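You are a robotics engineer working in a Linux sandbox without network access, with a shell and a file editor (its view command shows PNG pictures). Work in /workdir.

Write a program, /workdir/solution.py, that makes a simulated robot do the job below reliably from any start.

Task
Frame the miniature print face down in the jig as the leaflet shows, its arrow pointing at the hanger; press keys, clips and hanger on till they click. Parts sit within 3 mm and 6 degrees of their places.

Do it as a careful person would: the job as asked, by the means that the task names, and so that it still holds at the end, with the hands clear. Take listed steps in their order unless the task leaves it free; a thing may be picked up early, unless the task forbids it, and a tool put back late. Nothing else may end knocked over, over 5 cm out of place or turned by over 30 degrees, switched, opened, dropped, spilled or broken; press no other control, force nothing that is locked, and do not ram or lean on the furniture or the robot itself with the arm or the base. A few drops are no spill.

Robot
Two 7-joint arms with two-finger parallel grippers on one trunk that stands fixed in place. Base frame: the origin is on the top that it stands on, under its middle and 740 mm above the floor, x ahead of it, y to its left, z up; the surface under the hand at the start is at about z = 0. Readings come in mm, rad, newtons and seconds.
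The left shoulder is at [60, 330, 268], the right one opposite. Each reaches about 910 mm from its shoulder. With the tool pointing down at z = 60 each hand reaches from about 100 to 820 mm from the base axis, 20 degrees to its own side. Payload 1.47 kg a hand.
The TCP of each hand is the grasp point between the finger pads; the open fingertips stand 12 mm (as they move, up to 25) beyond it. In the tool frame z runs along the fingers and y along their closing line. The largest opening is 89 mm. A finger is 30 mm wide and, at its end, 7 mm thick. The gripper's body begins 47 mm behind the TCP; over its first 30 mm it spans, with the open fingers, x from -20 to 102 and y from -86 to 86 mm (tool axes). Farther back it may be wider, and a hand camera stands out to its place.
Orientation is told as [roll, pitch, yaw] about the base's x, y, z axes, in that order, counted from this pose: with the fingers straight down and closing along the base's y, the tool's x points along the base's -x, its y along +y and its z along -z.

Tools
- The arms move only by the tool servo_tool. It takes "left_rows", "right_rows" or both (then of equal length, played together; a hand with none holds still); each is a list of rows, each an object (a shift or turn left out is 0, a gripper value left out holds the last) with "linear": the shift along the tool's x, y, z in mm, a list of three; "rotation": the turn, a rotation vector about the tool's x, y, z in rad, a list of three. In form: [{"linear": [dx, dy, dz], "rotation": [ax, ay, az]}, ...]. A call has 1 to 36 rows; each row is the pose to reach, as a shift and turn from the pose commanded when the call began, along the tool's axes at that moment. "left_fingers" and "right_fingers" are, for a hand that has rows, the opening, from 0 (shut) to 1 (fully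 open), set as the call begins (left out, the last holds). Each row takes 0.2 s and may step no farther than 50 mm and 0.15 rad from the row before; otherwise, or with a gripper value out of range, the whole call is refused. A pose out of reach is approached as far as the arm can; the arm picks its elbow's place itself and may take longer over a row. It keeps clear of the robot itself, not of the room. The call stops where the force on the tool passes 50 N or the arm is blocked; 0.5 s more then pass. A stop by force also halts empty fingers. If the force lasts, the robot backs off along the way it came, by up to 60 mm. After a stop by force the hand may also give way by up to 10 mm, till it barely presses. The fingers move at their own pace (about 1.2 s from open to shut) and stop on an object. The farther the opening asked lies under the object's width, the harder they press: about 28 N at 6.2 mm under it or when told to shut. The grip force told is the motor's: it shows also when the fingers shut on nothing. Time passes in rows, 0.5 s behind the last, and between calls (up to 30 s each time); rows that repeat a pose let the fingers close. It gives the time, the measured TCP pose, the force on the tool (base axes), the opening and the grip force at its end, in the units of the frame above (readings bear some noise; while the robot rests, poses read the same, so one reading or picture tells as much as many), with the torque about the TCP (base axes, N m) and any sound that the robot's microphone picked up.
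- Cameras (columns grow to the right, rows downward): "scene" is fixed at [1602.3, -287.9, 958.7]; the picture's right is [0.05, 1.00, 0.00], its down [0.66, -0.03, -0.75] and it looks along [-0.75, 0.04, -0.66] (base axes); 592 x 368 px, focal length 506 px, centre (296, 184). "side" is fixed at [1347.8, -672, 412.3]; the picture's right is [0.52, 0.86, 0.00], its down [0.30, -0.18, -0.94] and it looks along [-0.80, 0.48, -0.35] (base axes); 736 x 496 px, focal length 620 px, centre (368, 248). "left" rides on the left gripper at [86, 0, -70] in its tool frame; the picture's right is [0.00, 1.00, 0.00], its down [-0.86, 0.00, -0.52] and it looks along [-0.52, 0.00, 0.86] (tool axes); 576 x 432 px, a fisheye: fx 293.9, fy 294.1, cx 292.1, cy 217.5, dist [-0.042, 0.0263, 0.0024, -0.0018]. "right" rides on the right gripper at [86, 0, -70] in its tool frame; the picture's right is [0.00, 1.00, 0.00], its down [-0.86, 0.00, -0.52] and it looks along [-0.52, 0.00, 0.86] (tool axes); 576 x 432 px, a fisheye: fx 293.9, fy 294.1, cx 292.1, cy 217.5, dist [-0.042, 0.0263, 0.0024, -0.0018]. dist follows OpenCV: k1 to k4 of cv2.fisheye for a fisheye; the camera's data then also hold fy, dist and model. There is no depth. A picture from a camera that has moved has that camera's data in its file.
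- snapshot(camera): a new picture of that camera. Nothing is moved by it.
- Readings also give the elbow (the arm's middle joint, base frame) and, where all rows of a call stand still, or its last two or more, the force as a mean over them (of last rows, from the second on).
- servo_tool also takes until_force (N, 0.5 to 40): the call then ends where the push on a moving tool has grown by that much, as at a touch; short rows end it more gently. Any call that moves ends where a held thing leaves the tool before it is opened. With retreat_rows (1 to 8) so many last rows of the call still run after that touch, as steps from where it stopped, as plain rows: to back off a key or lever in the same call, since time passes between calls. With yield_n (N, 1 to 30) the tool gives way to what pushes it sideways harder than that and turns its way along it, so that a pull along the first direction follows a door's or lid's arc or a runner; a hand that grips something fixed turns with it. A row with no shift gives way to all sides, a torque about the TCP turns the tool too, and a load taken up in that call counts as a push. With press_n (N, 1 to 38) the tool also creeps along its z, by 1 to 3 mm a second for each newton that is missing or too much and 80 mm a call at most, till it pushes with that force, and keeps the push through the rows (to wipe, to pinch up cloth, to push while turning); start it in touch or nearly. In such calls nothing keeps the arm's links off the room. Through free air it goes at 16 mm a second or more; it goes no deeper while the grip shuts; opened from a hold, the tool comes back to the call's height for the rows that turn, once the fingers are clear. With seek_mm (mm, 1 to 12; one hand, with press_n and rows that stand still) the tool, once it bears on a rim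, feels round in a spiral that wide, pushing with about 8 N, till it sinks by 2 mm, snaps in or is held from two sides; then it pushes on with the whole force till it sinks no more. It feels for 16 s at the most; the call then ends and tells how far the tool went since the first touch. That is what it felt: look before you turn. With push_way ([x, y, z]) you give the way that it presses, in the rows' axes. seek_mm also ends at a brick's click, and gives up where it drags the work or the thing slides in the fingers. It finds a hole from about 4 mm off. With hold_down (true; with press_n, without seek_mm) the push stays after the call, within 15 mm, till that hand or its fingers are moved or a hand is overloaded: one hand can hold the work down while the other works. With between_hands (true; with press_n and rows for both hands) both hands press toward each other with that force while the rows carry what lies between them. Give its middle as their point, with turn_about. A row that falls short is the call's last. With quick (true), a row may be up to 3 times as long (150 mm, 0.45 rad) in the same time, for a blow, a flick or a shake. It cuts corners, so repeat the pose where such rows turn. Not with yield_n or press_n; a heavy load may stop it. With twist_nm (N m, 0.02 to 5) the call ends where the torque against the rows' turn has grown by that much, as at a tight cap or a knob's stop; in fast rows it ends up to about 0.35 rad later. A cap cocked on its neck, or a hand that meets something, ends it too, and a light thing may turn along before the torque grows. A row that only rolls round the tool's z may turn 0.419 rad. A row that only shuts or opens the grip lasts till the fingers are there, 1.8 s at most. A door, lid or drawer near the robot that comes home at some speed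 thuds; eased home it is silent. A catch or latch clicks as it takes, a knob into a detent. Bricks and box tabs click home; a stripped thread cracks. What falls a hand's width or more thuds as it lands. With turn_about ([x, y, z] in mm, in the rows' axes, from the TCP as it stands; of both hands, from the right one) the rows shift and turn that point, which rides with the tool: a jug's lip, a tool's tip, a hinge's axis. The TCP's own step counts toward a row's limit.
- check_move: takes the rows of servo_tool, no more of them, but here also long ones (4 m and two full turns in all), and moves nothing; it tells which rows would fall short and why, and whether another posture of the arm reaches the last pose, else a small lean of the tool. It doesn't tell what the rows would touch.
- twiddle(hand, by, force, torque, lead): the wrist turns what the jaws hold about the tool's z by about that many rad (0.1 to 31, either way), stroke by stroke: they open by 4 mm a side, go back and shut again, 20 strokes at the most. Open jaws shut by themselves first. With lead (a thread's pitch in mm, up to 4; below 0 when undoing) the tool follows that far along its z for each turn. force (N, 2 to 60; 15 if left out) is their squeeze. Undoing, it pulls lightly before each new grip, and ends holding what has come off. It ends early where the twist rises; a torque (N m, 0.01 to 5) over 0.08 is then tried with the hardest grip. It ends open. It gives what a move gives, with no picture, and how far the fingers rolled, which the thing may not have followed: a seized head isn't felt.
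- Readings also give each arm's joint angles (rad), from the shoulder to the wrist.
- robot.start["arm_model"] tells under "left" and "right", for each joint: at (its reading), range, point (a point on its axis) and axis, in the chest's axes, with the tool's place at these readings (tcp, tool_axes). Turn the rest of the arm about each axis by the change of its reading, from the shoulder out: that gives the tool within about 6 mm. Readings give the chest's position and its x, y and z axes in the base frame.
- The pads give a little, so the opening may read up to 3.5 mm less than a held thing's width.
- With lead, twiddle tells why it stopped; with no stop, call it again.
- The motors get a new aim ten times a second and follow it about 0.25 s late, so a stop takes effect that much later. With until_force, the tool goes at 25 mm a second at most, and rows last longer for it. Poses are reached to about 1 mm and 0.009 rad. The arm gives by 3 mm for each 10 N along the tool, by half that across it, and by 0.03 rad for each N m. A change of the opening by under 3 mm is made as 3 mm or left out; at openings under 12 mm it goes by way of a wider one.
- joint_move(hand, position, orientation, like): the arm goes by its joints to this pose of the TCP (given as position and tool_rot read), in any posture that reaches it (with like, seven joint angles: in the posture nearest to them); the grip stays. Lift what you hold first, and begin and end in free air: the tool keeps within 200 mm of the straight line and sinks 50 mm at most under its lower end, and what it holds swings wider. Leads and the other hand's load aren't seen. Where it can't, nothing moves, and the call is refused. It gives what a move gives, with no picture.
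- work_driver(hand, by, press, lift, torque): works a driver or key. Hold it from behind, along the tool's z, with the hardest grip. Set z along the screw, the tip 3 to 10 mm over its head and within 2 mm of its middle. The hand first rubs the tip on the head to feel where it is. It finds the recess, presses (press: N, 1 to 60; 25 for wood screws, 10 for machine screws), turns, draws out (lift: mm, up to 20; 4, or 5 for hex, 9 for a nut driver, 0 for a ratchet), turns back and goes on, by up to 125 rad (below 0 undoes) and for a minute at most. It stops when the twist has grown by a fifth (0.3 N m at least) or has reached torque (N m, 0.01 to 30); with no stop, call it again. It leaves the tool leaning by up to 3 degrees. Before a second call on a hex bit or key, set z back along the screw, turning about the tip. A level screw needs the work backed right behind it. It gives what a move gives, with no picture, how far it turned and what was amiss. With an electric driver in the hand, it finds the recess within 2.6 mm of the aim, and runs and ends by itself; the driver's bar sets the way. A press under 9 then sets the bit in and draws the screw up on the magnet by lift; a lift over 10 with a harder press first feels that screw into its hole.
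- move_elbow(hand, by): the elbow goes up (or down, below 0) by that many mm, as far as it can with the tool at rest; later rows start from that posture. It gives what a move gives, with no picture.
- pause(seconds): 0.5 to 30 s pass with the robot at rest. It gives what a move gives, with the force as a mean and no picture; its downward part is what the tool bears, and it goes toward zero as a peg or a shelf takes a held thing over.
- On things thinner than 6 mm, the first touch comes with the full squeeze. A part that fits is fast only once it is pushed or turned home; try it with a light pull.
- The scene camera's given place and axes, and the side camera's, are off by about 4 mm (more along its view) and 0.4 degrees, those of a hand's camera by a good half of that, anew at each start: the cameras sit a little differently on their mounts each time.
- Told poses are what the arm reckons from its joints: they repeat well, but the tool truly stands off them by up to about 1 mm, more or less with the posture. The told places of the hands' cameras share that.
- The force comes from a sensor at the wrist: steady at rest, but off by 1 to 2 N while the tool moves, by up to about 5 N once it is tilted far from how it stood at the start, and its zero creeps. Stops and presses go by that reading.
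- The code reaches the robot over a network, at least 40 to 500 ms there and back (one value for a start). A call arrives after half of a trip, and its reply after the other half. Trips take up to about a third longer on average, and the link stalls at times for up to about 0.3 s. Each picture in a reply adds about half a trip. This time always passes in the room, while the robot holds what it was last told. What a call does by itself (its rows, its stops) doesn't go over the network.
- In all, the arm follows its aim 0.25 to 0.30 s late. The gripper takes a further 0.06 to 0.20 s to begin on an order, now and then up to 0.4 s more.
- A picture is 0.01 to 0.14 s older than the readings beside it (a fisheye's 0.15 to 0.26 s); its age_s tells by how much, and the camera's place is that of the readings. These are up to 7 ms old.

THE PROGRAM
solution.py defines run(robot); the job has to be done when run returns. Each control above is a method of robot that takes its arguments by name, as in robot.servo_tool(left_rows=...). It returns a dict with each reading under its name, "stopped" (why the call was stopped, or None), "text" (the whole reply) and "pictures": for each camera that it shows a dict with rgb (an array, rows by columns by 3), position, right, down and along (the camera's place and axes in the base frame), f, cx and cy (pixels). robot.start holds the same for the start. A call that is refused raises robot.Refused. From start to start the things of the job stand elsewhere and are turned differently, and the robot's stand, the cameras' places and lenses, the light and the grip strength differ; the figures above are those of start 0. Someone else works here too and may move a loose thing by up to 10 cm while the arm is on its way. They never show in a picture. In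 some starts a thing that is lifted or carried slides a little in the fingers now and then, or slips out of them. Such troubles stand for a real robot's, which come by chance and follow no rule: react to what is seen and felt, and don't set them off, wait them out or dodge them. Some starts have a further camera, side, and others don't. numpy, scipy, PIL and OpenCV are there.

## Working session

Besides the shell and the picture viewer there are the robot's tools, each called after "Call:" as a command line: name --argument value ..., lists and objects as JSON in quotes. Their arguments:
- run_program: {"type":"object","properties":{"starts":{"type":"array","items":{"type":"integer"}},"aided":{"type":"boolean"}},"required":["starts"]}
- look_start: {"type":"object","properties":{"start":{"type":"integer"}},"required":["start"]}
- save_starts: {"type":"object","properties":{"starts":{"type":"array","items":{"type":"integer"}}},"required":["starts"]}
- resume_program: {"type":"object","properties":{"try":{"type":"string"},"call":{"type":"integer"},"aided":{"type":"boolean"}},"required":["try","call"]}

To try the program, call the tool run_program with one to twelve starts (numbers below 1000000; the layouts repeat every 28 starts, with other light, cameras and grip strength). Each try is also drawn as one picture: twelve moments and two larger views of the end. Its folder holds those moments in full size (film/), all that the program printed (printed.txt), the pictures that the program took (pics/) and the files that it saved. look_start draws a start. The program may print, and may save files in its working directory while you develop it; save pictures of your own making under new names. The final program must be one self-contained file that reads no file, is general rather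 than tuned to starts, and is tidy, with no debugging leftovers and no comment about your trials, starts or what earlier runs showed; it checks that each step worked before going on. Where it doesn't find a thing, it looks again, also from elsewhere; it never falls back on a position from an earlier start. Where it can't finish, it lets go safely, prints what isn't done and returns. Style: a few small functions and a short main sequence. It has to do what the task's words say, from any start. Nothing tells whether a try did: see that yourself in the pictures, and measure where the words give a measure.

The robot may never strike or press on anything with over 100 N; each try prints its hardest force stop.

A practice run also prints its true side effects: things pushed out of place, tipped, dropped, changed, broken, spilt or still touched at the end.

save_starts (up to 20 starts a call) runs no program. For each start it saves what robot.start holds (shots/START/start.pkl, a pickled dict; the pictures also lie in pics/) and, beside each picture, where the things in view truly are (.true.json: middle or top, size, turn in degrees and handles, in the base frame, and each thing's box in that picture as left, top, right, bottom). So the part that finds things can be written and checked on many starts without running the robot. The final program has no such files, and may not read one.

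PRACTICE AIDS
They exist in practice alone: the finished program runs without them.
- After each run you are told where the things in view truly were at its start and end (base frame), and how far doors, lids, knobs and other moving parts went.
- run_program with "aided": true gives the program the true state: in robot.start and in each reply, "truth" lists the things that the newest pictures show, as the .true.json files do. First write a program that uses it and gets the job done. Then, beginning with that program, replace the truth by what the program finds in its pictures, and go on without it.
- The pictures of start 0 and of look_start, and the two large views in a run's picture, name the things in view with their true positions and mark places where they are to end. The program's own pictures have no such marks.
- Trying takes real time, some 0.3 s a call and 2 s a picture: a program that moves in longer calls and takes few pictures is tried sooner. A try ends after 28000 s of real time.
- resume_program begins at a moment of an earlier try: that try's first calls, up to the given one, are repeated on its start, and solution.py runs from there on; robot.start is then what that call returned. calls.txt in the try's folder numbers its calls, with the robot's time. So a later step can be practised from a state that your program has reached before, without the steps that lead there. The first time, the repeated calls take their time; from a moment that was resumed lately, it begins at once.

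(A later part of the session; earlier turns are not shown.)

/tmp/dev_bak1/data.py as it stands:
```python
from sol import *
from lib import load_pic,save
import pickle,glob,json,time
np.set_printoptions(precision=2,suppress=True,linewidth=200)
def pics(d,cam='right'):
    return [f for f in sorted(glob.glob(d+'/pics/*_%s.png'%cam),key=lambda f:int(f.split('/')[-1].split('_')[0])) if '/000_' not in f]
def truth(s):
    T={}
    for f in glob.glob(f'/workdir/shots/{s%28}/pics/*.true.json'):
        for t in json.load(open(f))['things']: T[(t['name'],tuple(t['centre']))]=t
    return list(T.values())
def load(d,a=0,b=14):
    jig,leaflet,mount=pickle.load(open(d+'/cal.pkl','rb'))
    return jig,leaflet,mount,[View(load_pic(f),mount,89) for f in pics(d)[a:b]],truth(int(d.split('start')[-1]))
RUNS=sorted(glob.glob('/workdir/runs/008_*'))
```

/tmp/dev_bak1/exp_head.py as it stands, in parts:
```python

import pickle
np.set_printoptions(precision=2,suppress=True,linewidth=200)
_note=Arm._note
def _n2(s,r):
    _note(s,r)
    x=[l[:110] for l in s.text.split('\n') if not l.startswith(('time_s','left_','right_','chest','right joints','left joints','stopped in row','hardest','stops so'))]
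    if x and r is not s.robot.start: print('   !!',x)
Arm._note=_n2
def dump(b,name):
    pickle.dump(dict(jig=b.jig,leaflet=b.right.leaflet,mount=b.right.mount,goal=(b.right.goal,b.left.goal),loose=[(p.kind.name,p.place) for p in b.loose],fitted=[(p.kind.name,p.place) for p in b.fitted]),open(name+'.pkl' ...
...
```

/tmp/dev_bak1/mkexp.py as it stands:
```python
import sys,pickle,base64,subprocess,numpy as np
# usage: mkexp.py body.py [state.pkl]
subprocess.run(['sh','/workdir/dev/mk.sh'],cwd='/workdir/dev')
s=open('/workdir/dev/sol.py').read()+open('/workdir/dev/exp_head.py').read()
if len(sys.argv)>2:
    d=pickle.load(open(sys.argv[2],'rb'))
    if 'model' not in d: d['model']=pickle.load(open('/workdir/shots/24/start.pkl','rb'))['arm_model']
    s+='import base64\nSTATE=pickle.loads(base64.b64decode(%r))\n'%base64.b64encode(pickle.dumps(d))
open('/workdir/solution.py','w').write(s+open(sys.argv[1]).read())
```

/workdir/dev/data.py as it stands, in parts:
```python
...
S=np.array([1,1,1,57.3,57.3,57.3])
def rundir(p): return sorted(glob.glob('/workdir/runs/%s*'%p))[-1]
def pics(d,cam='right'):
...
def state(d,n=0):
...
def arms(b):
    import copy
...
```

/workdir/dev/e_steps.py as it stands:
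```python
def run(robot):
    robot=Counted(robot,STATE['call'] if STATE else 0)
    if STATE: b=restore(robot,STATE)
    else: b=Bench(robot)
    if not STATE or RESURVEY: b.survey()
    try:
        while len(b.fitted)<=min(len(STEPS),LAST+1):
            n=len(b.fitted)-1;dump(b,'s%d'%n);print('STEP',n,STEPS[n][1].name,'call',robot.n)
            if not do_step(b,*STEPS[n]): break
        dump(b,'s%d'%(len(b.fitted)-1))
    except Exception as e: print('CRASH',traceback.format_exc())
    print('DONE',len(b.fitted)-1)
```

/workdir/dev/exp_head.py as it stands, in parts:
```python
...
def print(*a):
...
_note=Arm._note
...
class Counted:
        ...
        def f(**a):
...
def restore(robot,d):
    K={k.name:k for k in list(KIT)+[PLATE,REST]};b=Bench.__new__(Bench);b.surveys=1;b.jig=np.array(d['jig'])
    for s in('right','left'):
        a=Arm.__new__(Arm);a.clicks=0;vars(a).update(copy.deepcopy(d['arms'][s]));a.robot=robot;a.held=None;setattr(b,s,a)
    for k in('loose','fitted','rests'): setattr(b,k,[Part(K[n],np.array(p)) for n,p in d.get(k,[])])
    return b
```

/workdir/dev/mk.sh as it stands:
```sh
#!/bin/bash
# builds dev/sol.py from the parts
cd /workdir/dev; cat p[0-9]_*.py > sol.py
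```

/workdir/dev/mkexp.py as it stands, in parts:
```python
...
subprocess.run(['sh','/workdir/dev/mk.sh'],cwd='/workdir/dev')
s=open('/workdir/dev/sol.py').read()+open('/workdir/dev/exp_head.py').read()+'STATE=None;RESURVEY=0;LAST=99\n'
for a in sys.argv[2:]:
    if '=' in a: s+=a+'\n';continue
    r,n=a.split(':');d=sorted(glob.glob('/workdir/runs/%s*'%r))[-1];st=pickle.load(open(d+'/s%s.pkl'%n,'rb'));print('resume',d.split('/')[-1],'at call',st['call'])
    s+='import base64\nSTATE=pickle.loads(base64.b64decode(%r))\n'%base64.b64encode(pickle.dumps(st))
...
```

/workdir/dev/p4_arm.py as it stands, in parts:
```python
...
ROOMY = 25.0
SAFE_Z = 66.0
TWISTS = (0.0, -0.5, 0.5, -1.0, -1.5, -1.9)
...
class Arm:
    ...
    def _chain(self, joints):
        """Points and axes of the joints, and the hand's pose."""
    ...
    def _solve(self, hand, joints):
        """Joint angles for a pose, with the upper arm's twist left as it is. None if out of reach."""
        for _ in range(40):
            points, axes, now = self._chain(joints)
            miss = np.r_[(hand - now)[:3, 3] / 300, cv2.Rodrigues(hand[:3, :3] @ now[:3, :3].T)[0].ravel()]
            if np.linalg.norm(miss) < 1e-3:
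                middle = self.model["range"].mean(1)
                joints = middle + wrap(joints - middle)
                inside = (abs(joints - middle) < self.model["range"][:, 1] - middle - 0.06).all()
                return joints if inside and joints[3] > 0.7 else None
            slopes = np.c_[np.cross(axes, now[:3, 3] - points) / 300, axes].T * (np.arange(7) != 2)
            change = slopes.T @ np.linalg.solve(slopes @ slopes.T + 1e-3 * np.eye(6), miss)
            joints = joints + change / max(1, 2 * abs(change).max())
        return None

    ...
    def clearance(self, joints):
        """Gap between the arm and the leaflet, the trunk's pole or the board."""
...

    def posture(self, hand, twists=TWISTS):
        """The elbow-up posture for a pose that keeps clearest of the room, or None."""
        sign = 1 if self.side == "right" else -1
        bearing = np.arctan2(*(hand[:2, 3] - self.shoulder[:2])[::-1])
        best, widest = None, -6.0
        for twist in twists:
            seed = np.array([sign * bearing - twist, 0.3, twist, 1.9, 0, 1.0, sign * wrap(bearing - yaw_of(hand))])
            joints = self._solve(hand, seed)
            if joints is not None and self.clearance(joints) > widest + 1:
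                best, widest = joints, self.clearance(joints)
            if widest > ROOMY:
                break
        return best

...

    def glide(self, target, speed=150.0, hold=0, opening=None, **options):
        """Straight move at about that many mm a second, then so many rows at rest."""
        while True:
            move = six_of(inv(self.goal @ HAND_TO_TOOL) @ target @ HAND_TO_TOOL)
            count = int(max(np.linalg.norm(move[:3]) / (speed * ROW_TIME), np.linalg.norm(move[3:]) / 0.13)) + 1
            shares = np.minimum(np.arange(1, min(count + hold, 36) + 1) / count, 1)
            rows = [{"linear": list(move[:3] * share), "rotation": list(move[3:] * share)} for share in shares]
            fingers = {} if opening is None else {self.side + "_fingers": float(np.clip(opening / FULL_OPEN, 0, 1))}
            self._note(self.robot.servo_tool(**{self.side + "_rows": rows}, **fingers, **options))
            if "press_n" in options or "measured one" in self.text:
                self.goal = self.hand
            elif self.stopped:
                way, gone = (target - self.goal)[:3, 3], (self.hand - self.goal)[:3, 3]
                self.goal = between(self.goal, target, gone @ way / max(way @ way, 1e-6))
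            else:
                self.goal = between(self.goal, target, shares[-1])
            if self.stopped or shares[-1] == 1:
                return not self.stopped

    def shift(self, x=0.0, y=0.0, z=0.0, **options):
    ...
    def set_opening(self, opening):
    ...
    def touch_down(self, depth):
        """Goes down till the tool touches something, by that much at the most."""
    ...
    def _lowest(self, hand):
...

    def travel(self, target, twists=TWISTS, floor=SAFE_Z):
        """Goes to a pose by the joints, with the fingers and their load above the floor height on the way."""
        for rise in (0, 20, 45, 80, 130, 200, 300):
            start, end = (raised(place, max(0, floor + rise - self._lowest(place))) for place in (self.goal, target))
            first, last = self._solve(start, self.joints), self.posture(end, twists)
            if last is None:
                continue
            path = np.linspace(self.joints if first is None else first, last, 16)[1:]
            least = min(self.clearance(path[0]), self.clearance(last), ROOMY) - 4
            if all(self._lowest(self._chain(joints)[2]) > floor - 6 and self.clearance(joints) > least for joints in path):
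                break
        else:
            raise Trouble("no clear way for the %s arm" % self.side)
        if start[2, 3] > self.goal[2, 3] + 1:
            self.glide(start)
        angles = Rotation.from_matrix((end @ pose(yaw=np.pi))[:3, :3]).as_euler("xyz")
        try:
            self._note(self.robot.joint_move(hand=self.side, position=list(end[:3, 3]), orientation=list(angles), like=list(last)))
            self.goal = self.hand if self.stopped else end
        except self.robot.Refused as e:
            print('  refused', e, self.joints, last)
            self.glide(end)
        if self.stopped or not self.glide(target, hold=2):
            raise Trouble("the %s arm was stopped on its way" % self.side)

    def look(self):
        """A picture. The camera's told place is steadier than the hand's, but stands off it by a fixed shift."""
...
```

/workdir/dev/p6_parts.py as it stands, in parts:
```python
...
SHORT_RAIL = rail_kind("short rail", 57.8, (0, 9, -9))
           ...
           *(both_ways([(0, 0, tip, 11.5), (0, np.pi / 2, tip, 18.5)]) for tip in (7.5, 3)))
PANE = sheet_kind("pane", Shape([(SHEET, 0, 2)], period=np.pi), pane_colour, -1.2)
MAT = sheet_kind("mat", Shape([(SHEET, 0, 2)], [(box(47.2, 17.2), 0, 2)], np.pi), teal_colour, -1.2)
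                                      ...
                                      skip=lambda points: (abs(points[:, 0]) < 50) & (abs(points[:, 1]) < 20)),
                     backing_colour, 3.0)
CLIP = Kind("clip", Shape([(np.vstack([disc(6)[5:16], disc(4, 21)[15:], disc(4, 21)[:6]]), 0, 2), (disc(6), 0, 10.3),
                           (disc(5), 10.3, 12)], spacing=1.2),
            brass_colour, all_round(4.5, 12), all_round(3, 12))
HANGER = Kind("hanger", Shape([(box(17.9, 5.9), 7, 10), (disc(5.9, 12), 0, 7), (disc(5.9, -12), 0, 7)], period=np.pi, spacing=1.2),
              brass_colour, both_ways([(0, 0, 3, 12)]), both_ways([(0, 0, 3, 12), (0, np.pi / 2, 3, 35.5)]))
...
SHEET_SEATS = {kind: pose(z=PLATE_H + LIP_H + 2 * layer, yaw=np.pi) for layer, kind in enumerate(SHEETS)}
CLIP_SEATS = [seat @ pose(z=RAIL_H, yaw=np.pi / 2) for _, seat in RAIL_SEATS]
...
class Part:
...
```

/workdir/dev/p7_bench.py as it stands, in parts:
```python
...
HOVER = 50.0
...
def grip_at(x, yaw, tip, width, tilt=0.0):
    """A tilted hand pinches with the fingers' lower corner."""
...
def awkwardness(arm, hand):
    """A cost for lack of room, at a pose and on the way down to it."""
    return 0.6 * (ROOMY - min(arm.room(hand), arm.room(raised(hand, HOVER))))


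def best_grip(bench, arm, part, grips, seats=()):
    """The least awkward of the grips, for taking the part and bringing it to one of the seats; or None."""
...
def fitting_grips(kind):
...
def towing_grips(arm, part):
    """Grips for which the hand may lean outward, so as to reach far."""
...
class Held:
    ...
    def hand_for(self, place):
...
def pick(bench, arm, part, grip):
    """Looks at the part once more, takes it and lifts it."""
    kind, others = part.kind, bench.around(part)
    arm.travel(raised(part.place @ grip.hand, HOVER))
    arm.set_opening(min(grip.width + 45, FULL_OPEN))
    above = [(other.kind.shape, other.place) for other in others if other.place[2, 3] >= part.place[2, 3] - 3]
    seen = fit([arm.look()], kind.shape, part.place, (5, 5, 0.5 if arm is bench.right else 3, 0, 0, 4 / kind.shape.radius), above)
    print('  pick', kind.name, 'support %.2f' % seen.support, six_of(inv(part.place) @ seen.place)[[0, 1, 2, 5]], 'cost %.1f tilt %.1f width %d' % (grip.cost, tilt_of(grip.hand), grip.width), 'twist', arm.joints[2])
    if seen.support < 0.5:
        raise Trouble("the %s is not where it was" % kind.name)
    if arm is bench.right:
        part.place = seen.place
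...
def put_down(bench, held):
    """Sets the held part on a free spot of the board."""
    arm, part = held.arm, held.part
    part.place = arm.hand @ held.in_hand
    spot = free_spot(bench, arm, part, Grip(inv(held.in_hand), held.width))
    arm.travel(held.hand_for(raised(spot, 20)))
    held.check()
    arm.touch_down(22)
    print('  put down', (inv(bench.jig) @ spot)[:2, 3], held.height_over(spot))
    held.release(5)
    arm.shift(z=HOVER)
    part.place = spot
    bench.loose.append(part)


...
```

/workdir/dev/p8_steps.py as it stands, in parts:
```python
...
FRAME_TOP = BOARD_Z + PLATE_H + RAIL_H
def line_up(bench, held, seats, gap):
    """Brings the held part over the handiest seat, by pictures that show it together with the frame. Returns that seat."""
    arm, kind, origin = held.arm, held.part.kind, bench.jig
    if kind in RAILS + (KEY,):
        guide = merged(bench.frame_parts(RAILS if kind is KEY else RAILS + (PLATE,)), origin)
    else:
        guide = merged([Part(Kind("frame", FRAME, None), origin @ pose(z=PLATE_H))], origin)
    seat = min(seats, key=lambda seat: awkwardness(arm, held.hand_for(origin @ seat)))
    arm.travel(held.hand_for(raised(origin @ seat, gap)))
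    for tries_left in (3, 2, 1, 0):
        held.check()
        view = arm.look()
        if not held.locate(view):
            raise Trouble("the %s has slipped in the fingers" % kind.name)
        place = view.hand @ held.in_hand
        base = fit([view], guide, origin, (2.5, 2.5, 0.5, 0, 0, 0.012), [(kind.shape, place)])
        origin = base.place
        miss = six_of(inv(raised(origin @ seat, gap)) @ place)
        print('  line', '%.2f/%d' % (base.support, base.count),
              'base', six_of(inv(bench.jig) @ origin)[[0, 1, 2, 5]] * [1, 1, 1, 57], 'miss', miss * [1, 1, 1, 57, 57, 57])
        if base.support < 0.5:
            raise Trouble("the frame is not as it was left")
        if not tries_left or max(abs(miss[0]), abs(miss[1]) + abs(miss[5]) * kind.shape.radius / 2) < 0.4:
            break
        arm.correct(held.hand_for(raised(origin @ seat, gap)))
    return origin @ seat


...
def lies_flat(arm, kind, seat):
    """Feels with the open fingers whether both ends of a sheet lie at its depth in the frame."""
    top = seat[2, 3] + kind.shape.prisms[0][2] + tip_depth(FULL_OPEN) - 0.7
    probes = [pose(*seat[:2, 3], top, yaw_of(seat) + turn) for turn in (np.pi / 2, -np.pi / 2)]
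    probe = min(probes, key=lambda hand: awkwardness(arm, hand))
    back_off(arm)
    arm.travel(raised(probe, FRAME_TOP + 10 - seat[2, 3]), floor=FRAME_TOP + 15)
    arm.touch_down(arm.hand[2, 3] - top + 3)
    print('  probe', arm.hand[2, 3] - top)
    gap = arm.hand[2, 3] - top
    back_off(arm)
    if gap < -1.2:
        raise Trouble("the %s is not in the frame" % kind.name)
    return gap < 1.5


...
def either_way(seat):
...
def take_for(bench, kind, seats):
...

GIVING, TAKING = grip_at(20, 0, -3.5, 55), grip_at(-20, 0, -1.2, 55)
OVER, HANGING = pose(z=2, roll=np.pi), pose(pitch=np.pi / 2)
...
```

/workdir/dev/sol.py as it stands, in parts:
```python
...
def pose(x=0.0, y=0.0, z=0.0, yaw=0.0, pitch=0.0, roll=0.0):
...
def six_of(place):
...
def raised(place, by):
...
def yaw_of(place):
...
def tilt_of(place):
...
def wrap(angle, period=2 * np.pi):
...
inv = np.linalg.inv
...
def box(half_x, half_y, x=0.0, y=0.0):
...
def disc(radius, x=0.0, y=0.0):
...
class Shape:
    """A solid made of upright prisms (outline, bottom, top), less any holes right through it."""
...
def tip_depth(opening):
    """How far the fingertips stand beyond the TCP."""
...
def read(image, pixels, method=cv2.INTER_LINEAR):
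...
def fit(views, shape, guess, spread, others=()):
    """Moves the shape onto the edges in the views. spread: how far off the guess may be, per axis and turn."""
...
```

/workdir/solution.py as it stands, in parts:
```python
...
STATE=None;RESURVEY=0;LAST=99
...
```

```bash
cd /workdir/dev; cat > ed.py <<'E'
def sub(f,a,b,n=1):
    s=open(f).read();assert a in s,(f,a);open(f,'w').write(s.replace(a,b) if n==0 else s.replace(a,b,n))
def swap(f,start,end,new):
    s=open(f).read();a=s.index(start);b=s.index(end,a+1) if end else len(s);open(f,'w').write(s[:a]+new+s[b:])
E
python3 - <<'E'
from ed import *
sub('p6_parts.py','Shape([(box(17.9, 5.9), 7, 10), (disc(5.9, 12), 0, 7), (disc(5.9, -12), 0, 7)]','Shape([(box(17.5, 5.7), 8, 9.4), (disc(5.8, 12), 0, 8), (disc(5.8, -12), 0, 8)]')
sub('p6_parts.py','_colour, -1.2)','_colour, -3.0)',0)
sub('p6_parts.py','backing_colour, 3.0)','backing_colour, 1.0)')
sub('p8_steps.py','grip_at(-20, 0, -1.2, 55)','grip_at(-20, 0, -3.0, 55)')
swap('p4_arm.py','    def posture(self','    def glide(','''    def posture(self, hand, sink):
        """The elbow-up posture that keeps clearest of the room at a pose and so far under it, and that clearance."""
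        sign = 1 if self.side == "right" else -1
        bearing = np.arctan2(*(hand[:2, 3] - self.shoulder[:2])[::-1])
        best, widest = None, -6.0
        for twist in TWISTS:
            seed = np.array([sign * bearing - twist, 0.3, twist, 1.9, 0, 1.0, sign * wrap(bearing - yaw_of(hand))])
            low = self._solve(raised(hand, -sink), seed)
            high = None if low is None else self._solve(hand, low)
            if high is not None and abs(high - low).max() < 0.6 + sink / 200:
                gap = min(self.clearance(low), self.clearance(high))
                if gap > widest + 1:
                    best, widest = high, gap
            if widest > ROOMY:
                break
        return best, widest

    def room(self, hand, rise=0.0):
        """The clearance at a pose and up to so far over it; very low where it is out of reach."""
        joints, gap = self.posture(raised(hand, rise), rise)
        return -1e3 if joints is None else min(gap, ROOMY)

''')
sub('p4_arm.py','def travel(self, target, twists=TWISTS, floor=SAFE_Z):\n        """Goes to a pose by the joints, with the fingers and their load above the floor height on the way."""',
 'def travel(self, target, sink=0.0, floor=SAFE_Z):\n        """Goes to a pose from which the hand can sink by that much, with fingers and load above the floor height on the way."""')
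sub('p4_arm.py','self.posture(end, twists)','self.posture(end, sink + (end - target)[2, 3])[0]')
sub('p7_bench.py','min(arm.room(hand), arm.room(raised(hand, HOVER))))','arm.room(hand, HOVER))')
sub('p7_bench.py','arm.travel(raised(part.place @ grip.hand, HOVER))','arm.travel(raised(part.place @ grip.hand, HOVER), HOVER)')
sub('p7_bench.py','arm.travel(held.hand_for(raised(spot, 20)))','arm.travel(held.hand_for(raised(spot, 20)), 20)')
sub('p8_steps.py','arm.travel(held.hand_for(raised(origin @ seat, gap)))','arm.travel(held.hand_for(raised(origin @ seat, gap)), gap)')
sub('p8_steps.py','arm.travel(raised(probe, FRAME_TOP + 10 - seat[2, 3]), floor=FRAME_TOP + 15)','arm.travel(raised(probe, 25), 25, FRAME_TOP + 15)')
E
sh mk.sh; cat > t.py <<'E'
from data import *
d=rundir('024_start11');b=arms(state(d,3));a=b.right
part=[p for p in b.loose if p.kind is SHORT_RAIL][0]
g=best_grip(b,a,part,towing_grips(a,part));h=part.place@g.hand
print(g.cost,tilt_of(g.hand),g.width,a.posture(raised(h,50),50))
d=rundir('024_start0');b=arms(state(d,14));a=b.right
print(a.joints,a.clearance(a.joints),six_of(a.goal))
for p in b.loose:
    if p.kind is CLIP:
        g=best_grip(b,a,p,fitting_grips(CLIP),[b.jig@CLIP_SEATS[2]]);print(p.place[:3,3],g and g.cost)
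        if not g: g=best_grip(b,a,p,towing_grips(a,p))
        t=raised(p.place@g.hand,50)
        for rise in (0,20,45,80,130,200,300):
            start,end=(raised(pl,max(0,66+rise-a._lowest(pl))) for pl in (a.goal,t))
            first,last=a._solve(start,a.joints),a.posture(end,50+(end-t)[2,3])[0]
            if last is None: print(rise,None);continue
            path=np.linspace(a.joints if first is None else first,last,16)[1:]
            print(rise,first is None,last,min(a._lowest(a._chain(j)[2]) for j in path).round(),np.round([a.clearance(j) for j in path]))
E
python3 t.py
```

```text
8.524083242742936 0.9 30 (array([ 0.85,  1.74, -1.5 ,  1.69,  1.74,  0.62,  0.  ]), np.float64(19.723954736279282))
[ 0.23  0.09 -0.01  2.3   0.    0.75  1.  ] 114.52174065149646 [ 493.7  -231.7   111.      0.     -0.     -0.78]
[ 774.07 -312.32    9.  ] 0.0
0 False [ 0.02  1.12  0.    0.7  -0.    1.32  0.39] 66.0 [112. 109. 106. 103. 100.  97.  94.  90.  86.  82.  78.  73.  67.  62.  57.]
20 None
45 None
80 None
130 None
200 None
300 None
[ 883.2  -424.81    9.  ] None
0 False [-0.11  1.06  0.    1.1  -0.35  0.3   0.46] 66.0 [112. 109. 106. 103. 100.  97.  94.  90.  85.  80.  75.  69.  63.  56.  49.]
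20 False [-0.11  1.02  0.    1.11 -0.33  0.33  0.43] 86.0 [112. 109. 107. 104. 101.  98.  95.  91.  87.  82.  77.  72.  66.  59.  52.]
45 False [-0.11  0.98  0.    1.11 -0.3   0.37  0.41] 111.0 [114. 111. 109. 106. 103. 100.  96.  93.  89.  85.  80.  75.  69.  63.  56.]
80 False [-0.1   0.93  0.    1.1  -0.26  0.43  0.37] 146.0 [116. 113. 111. 108. 105. 102.  99.  96.  92.  88.  84.  78.  73.  67.  60.]
130 False [-0.1   0.88  0.    1.05 -0.22  0.53  0.33] 196.0 [118. 116. 113. 110. 107. 104. 101.  98.  95.  91.  87.  82.  77.  71.  65.]
200 False [-0.09  0.86  0.    0.88 -0.18  0.71  0.27] 266.0 [120. 117. 115. 112. 109. 106. 103. 100.  96.  93.  89.  84.  79.  73.  67.]
300 None
```

```bash
cd /workdir/dev; python3 - <<'E'
from ed import *
sub('p4_arm.py','joints[3] > 0.7 else None','joints[3] > 0.62 else None')
sub('p4_arm.py','return -1e3 if joints is None else min(gap, ROOMY)','return -1e3 if joints is None or joints[3] < 0.72 else min(gap, ROOMY)')
E
cat > e_flat.py <<'E'
def run(robot):
    robot=Counted(robot,STATE['call']);b=restore(robot,STATE);arm=b.right
    try:
      for kind in (PANE,MAT):
        held=take_for(b,kind,either_way(SHEET_SEATS[kind]))
        put_down(b,held);part=held.part
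        for ask,push in ((53,0),(53,4),(53,10),(49,4),(49,10)):
            grip=grip_at(0,0,0,55) if arm.room(part.place@grip_at(0,0,0,55).hand)>10 else grip_at(0,np.pi,0,55)
            arm.travel(raised(part.place@grip.hand,50),50);arm.set_opening(89)
            seen=fit([arm.look()],kind.shape,part.place,(8,8,.5,0,0,.1));print('seen',seen.support,six_of(inv(part.place)@seen.place));part.place=seen.place
            hand=part.place@grip.hand
            arm.glide(raised(hand,15),opening=60,hold=4);arm.touch_down(18);print('touch',(arm.hand-hand)[:3,3],arm.force)
            if push: arm.glide(arm.goal,hold=4,press_n=push,yield_n=1);print('pushed',(arm.hand-hand)[:3,3],arm.force)
            arm.set_opening(ask);print('shut',ask,push,arm.opening,arm.squeeze,(arm.hand-hand)[:3,3],arm.force)
            arm.glide(raised(hand,25),speed=25,hold=2);print('DONE lifted',kind.name,ask,push,arm.opening,arm.squeeze)
            if arm.squeeze>4:
                arm.shift(x=40,z=10);arm.shift(x=-40,z=-10,hold=2);arm.look();print('shaken',arm.opening,arm.squeeze)
                arm.touch_down(27)
            arm.set_opening(66)
            arm.shift(z=30)
    except Exception as e: print('CRASH',traceback.format_exc())
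E
python3 mkexp.py e_flat.py 024_start1:8
```

```text
resume 024_start14 at call 343
```

```bash
cd /workdir/dev; sed -i "s#runs/%s\*'%r#runs/%s'%r#" mkexp.py; sed -i "s#def rundir(p): return sorted(glob.glob('/workdir/runs/%s\*'%p))\[-1\]#def rundir(p): return (glob.glob('/workdir/runs/'+p) or sorted(glob.glob('/workdir/runs/%s*'%p)))[-1]#" data.py; python3 mkexp.py e_flat.py 024_start1:8
```

```text
resume 024_start1 at call 353
```

```bash
cd /workdir/dev; sed -i "s/dump(b,'s%d'%(len(b.fitted)-1))/dump(b,'s99')/" e_steps.py; sed -i 's/      for kind in (PANE,MAT):/      let_go(b);b.survey()\n      for kind in (PANE,MAT):/' e_flat.py; python3 mkexp.py e_flat.py 024_start1:8
```

```text
resume 024_start1 at call 353
```

Call:
resume_program --try "024_start1" --call 353

```text
start 1: the program ran to its end; ended at 1077 s after 200 calls; force stops 0; side effects: none; picture: runs/025_start1/film.png
truly, at the start (base frame, mm): short frame rail middle [718.0, -537.0, 21.0], turned 45.0 degrees; long frame rail middle [737.0, -387.0, 21.0], turned 135.0 degrees; short frame rail middle [225.0, -65.0, 21.0], turned -49.0 degrees; long frame rail middle [339.0, -10.0, 21.0], turned 133.0 degrees; clear pane middle [580.0, -424.0, 18.0], turned 135.0 degrees; window mat middle [647.0, -491.0, 18.0], turned 135.0 degrees; miniature print middle [368.0, -212.0, 20.0], turned 135.0 degrees; backing board middle [322.0, -162.0, 21.0], turned 35.0 degrees; butterfly key middle [684.0, -207.0, 16.0], turned 35.0 degrees; butterfly key middle [659.0, -155.0, 16.0], turned 66.0 degrees; butterfly key middle [550.0, -49.0, 16.0], turned 97.0 degrees; butterfly key middle [462.0, -54.0, 16.0], turned 61.0 degrees; brass clip middle [743.0, -325.0, 15.0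], turned 176.0 degrees; brass clip middle [826.0, -355.0, 15.0], turned -58.0 degrees; brass clip middle [381.0, 23.0, 15.0], turned -1.0 degrees; brass clip middle [602.0, -113.0, 15.0], turned 97.0 degrees
truly, at the end (base frame, mm): short frame rail middle [479.0, -313.0, 35.0], turned -45.0 degrees; long frame rail middle [501.0, -233.0, 35.0], turned -135.0 degrees; short frame rail middle [582.0, -210.0, 35.0], turned 135.0 degrees; long frame rail middle [560.0, -290.0, 35.0], turned 45.0 degrees; clear pane middle [492.0, -114.0, 10.0], turned 132.0 degrees; window mat middle [418.0, -50.0, 10.0], turned 135.0 degrees; miniature print middle [367.0, -211.0, 19.0], turned 135.0 degrees; backing board middle [321.0, -161.0, 21.0], turned 35.0 degrees; butterfly key middle [554.0, -178.0, 34.0], turned -46.0 degrees; butterfly key middle [446.0, -285.0, 34.0], turned 45.0 degrees; butterfly key middle [615.0, -238.0, 34.0], turned 45.0 degrees; butterfly key middle [508.0, -345.0, 34.0], turned -47.0 degrees; brass clip middle [743.0, -325.0, 15.0], turned 176.0 degrees; brass clip middle [826.0, -355.0, 15.0], turned -58.0 degrees; brass clip middle [381.0, 23.0, 15.0], turned -1.0 degrees; brass clip middle [602.0, -113.0, 15.0], turned 97.0 degrees
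DONE lifted pane 53 0 53.1 0.1
DONE lifted pane 53 4 53.1 0.0
DONE lifted pane 53 10 53.1 0.0
DONE lifted pane 49 4 49.2 0.1
DONE lifted pane 49 10 49.5 0.1
DONE lifted mat 53 0 54.9 16.8
DONE lifted mat 53 4 54.9 14.9
DONE lifted mat 53 10 54.9 15.8
DONE lifted mat 49 4 54.9 15.8
DONE lifted mat 49 10 45.6 0.0
```

```bash
cd /workdir; grep -v '#' runs/025_start1/log.txt | tr -s ' ' | cut -c1-140
```

```text
survey backi:0.56 mat:0.75 print:0.29 pane:0.43 hange:0.59 clip:0.49 clip:0.49 clip:0.49 clip:0.39 block:0.67 block:0.50
 pick pane support 0.80 [-0.91 -0.04 0.14 -0. ] cost 0.0 tilt 0.0 width 55 twist -0.044
 grip 54.9 18.3 [-0.11 0.26 0.06] twist -0.045
 held 0.80 [ 0.12 0. 0. -0. 0.09 0.22] 0.85 [ 0.09 -0.04 -0.17 0. 0.23 0.17]
 put down [ 76. 135.] 2.145512180206289
seen 0.60539365 [-0.9 0.27 -0.1 -0. -0. -0. ]
touch [ 0.3 -0.05 -1.9 ] [0.1 0. 0.6]
shut 53 0 53.1 0.3 [1.3 0.65 0.7 ] [-0.1 0. 4.8]
DONE lifted pane 53 0 53.1 0.1
seen 0.53930324 [-0.28 0.54 -0.16 -0. -0. -0. ]
touch [-0.18 -0.04 -1.64] [ 0.2 -0.4 0.5]
pushed [-0.08 -0.04 -1.74] [-1.4 -1.2 4.6]
shut 53 4 54.3 2.2 [1.12 0.36 0.16] [ 0.2 -0.6 7.2]
DONE lifted pane 53 4 53.1 0.0
seen 0.56338817 [ 0.33 0.37 0.07 0. -0. -0. ]
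touch [ 0.12 -0.34 -1.61] [0. 0.2 0.8]
pushed [ 0.62 -0.54 -2.11] [0.1 0.3 7.8]
shut 53 10 52.8 0.1 [ 1.52 -0.64 0.49] [ 1.7 -0.3 7.9]
DONE lifted pane 53 10 53.1 0.0
seen 0.5926672 [ 0.19 2.2 0.25 0. 0. -0. ]
touch [-0.12 0.02 -2.06] [ 0. -0.1 0.4]
pushed [-0.12 0.02 -2.16] [-0.1 -0.7 3.8]
shut 49 4 49.2 0.1 [2.08 0.02 1.94] [ 0.1 -0.4 0. ]
DONE lifted pane 49 4 49.2 0.1
seen 0.57465273 [-0.67 -0.38 -0.07 -0. -0. 0. ]
touch [-0.16 0.49 -2.09] [ 0.3 -0.1 0.4]
pushed [ 0.54 -0.01 -1.09] [ 0.8 -0.2 8.2]
shut 49 10 47.1 5.9 [ 1.34 -0.01 1.71] [ 0.5 -0.9 11.8]
DONE lifted pane 49 10 49.5 0.1
 pick mat support 0.94 [ 1.2 -0.08 0.21 -0. ] cost 0.0 tilt 0.0 width 55 twist 0.002
 grip 54.9 17.5 [ 0.57 -0.25 0.59] twist 0.003
 held 0.86 [ 0.11 -0.05 -0.07 -0. 0.26 0.1 ] 0.86 [ 0.08 -0.05 -0.15 -0. 0.33 0.1 ]
 put down [ 76. 225.] 1.563937232651977
seen 0.9431818 [ 0.16 -0.05 0.04 -0. 0. -0. ]
touch [ 0.18 0.1 -2.14] [ 0.5 -0.5 0.8]
shut 53 0 54.9 17.5 [ 0.88 0.2 -0.84] [-0.6 0.3 2.9]
DONE lifted mat 53 0 54.9 16.8
shaken 54.9 17.5
seen 0.9590909 [ 0.07 -0.26 0.02 -0. 0. -0. ]
touch [ 0.35 0.33 -1.95] [ 0.4 -0.3 0.6]
pushed [ 0.35 0.23 -1.95] [0.8 0. 3.5]
shut 53 4 54.9 15.6 [ 1.15 -0.37 -0.95] [-0.6 -2.1 6.7]
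DONE lifted mat 53 4 54.9 14.9
shaken 54.9 15.9
seen 0.93863636 [-1.38 0.24 0.02 0. 0. -0. ]
touch [ 0.1 -0.26 -2.08] [ 0.5 -0.3 0.4]
pushed [-0.1 -0.26 -1.58] [0.5 0.8 7.2]
shut 53 10 54.9 15.9 [ 0.7 -0.96 -0.98] [ 0.3 -2.6 10.6]
DONE lifted mat 53 10 54.9 15.8
shaken 54.9 16.4
seen 0.9613636 [-2.26 0.41 0.04 0. 0. -0. ]
touch [ 0.1 0.34 -2.12] [ 0.2 -0.4 1.1]
pushed [-0.3 0.04 -2.12] [1.7 0.7 2.2]
shut 49 4 54.9 15.8 [-0.8 -0.46 -0.92] [ 0.8 -0.8 6.5]
DONE lifted mat 49 4 54.9 15.8
shaken 54.9 15.8
seen 0.95681816 [ 0.07 -0.42 -0.04 0. 0. -0. ]
touch [ 0.35 0.09 -2.18] [ 0.5 -0.2 0.5]
pushed [ 0.05 0.29 -2.68] [1.6 1.5 7. ]
shut 49 10 54.9 16.1 [-0.65 0.69 -0.78] [-1.8 0.8 10.6]
DONE lifted mat 49 10 45.6 0.0
```

```bash
cd /workdir/dev
python3 - <<'E'
from ed import *
sub('exp_head.py',"a.held=None;setattr(b,s,a)\n","a.held=None;setattr(b,s,a)\n        if abs(a.joints-robot.start[s+'_joint angles']).max()>.01: a._note(robot.start);a.goal=a.hand\n")
E
tail -1 ../runs/025_start1/calls.txt
cat > e_flat.py <<'E'
def run(robot):
    robot=Counted(robot,553);b=restore(robot,STATE);arm=b.right
    try:
        kind=PANE;part=Part(PANE,pose(492,-114,9,np.radians(132-90)))
        def see():
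            arm.travel(raised(part.place@grip_at(0,0,0,55).hand,50),50);arm.set_opening(89);v=arm.look()
            seen=max((fit([v],kind.shape,part.place@pose(x,y),(6,6,.5,0,0,.1)) for x in (-8,0,8) for y in (-8,0,8)),key=lambda f:f.support);print('seen',seen.support,six_of(inv(part.place)@seen.place));part.place=seen.place
        for ask,tilt in ((54.6,0),(54.1,0),(53,0.3),(53,0.6),(54.2,0.6),(53,0.15)):
            see();hand=part.place@grip_at(0,0,0,55,tilt).hand
            if tilt: hand=part.place@pose(pitch=-tilt)@pose(15,0,tip_depth(55))
            arm.glide(raised(hand,15),opening=58.5,hold=4);arm.touch_down(18);print('touch',(arm.hand-hand)[:3,3],arm.force)
            arm.set_opening(ask);print('shut',ask,tilt,arm.opening,arm.squeeze,(arm.hand-hand)[:3,3],arm.force)
            arm.glide(raised(hand,25),speed=25,hold=2);print('DONE lifted',ask,tilt,arm.opening,arm.squeeze)
            if arm.squeeze>2:
                arm.shift(x=40,z=10);arm.shift(x=-40,z=-10,hold=2);arm.look();print('shaken',arm.opening,arm.squeeze)
                arm.touch_down(27)
            arm.set_opening(66)
            arm.shift(z=30)
        for dx,dy,turn in ((25,0,0),(-25,10,0.2)):
            see();hand=part.place@grip_at(0,0,2,30).hand
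            arm.glide(raised(hand,15),opening=30,hold=6);arm.touch_down(18);print('touch',(arm.hand-hand)[:3,3],arm.force)
            arm.glide(arm.goal@pose(dx,dy,0,turn),speed=25,press_n=3,hold=1);print('dragged',arm.force)
            arm.shift(z=30);part.place=part.place@pose(dx,dy,0,turn)
        see()
    except Exception as e: print('CRASH',traceback.format_exc())
E
python3 mkexp.py e_flat.py 024_start1:8
```

```text
553 1076.5 s servo_tool
resume 024_start1 at call 353
```

Call:
resume_program --try "025_start1" --call 553

```text
start 1: the program ran to its end; ended at 1282 s after 105 calls; force stops 0; side effects: none; picture: runs/026_start1/film.png
truly, at the start (base frame, mm): short frame rail middle [718.0, -537.0, 21.0], turned 45.0 degrees; long frame rail middle [737.0, -387.0, 21.0], turned 135.0 degrees; short frame rail middle [225.0, -65.0, 21.0], turned -49.0 degrees; long frame rail middle [339.0, -10.0, 21.0], turned 133.0 degrees; clear pane middle [580.0, -424.0, 18.0], turned 135.0 degrees; window mat middle [647.0, -491.0, 18.0], turned 135.0 degrees; miniature print middle [368.0, -212.0, 20.0], turned 135.0 degrees; backing board middle [322.0, -162.0, 21.0], turned 35.0 degrees; butterfly key middle [684.0, -207.0, 16.0], turned 35.0 degrees; butterfly key middle [659.0, -155.0, 16.0], turned 66.0 degrees; butterfly key middle [550.0, -49.0, 16.0], turned 97.0 degrees; butterfly key middle [462.0, -54.0, 16.0], turned 61.0 degrees; brass clip middle [743.0, -325.0, 15.0], turned 176.0 degrees; brass clip middle [826.0, -355.0, 15.0], turned -58.0 degrees; brass clip middle [381.0, 23.0, 15.0], turned -1.0 degrees; brass clip middle [602.0, -113.0, 15.0], turned 97.0 degrees
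truly, at the end (base frame, mm): short frame rail middle [479.0, -313.0, 35.0], turned -45.0 degrees; long frame rail middle [501.0, -233.0, 35.0], turned -135.0 degrees; short frame rail middle [582.0, -210.0, 35.0], turned 135.0 degrees; long frame rail middle [560.0, -290.0, 35.0], turned 45.0 degrees; clear pane middle [493.0, -114.0, 10.0], turned 132.0 degrees; window mat middle [418.0, -50.0, 10.0], turned 135.0 degrees; miniature print middle [367.0, -211.0, 19.0], turned 135.0 degrees; backing board middle [321.0, -161.0, 21.0], turned 35.0 degrees; butterfly key middle [554.0, -178.0, 34.0], turned -46.0 degrees; butterfly key middle [446.0, -285.0, 34.0], turned 45.0 degrees; butterfly key middle [615.0, -238.0, 34.0], turned 45.0 degrees; butterfly key middle [508.0, -345.0, 34.0], turned -47.0 degrees; brass clip middle [743.0, -325.0, 15.0], turned 176.0 degrees; brass clip middle [826.0, -355.0, 15.0], turned -58.0 degrees; brass clip middle [381.0, 23.0, 15.0], turned -1.0 degrees; brass clip middle [602.0, -113.0, 15.0], turned 97.0 degrees
DONE lifted 54.6 0 54.9 0.0
DONE lifted 54.1 0 53.7 0.2
DONE lifted 53 0.3 54.9 16.8
DONE lifted 53 0.6 54.9 16.6
DONE lifted 54.2 0.6 54.9 2.4
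DONE lifted 53 0.15 54.9 28.0
```

```bash
cd /workdir; grep -v '#' runs/026_start1/log.txt | tr -s ' ' | cut -c1-140
```

```text
seen 0.67171043 [ 0.61 0.28 0.49 -0. 0. -0. ]
touch [ 0.33 -0.21 -2.19] [ 0. -0.3 1.1]
shut 54.6 0 54.9 0.8 [ 0.53 -0.11 -1.59] [ 0.7 -0.8 2. ]
DONE lifted 54.6 0 54.9 0.0
seen 0.6736708 [-0.35 -0.27 0.05 -0. -0. -0.01]
touch [ 0.11 -0.07 -2.34] [ 0.3 -0.3 0.3]
shut 54.1 0 54.0 0.7 [ 0.31 0.03 -1.04] [-0.4 -0.4 2.9]
DONE lifted 54.1 0 53.7 0.2
seen 0.6430483 [ 0.03 0.07 0.02 -0. -0. 0. ]
touch [ 0.1 0.02 -2.2 ] [ 0. -0.1 1. ]
shut 53 0.3 54.9 17.2 [ 0.2 -0.08 -1.2 ] [ 2.1 -0.7 2.8]
DONE lifted 53 0.3 54.9 16.8
shaken 54.9 16.8
seen 0.71258706 [ 0.37 0.64 0.13 -0. -0. 0. ]
touch [-0.1 0.83 -1.38] [ 0.2 -1.1 0.9]
shut 53 0.6 54.9 17.3 [-0.3 0.73 -0.68] [-1. -1.1 3.4]
DONE lifted 53 0.6 54.9 16.6
shaken 54.9 16.6
seen 0.59560347 [ 0.7 0.24 0.09 -0. 0. 0. ]
touch [ 0.33 -0.21 -1.37] [ 0.5 -0.1 0.4]
shut 54.2 0.6 54.9 3.1 [-0.27 -0.21 -0.97] [-1.6 0.2 2.4]
DONE lifted 54.2 0.6 54.9 2.4
shaken 54.9 2.9
seen 0.6408081 [-0.41 -0.9 -0.06 -0. -0. -0. ]
touch [ 0.5 0.4 -2.42] [ 0.1 -0.3 1.4]
shut 53 0.15 54.9 28.4 [ 0.7 0.2 -1.52] [-0.4 -0.6 3.1]
DONE lifted 53 0.15 54.9 28.0
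shaken 54.9 27.4
seen 0.6649514 [ 0.1 -0.16 0.07 -0. -0. -0. ]
touch [ 0.64 0.28 -2.09] [-0.1 -0.5 1. ]
dragged [-0.9 -1.8 2.9]
seen 0.33892184 [-15.34 0.14 -0.05 0. -0. 0. ]
touch [ 0.29 0.18 -2.05] [ 0.1 -0.6 0.8]
dragged [1.1 0.4 3. ]
seen 0.3222203 [-12.88 -9.33 0.2 0. 0. -0.17]
```

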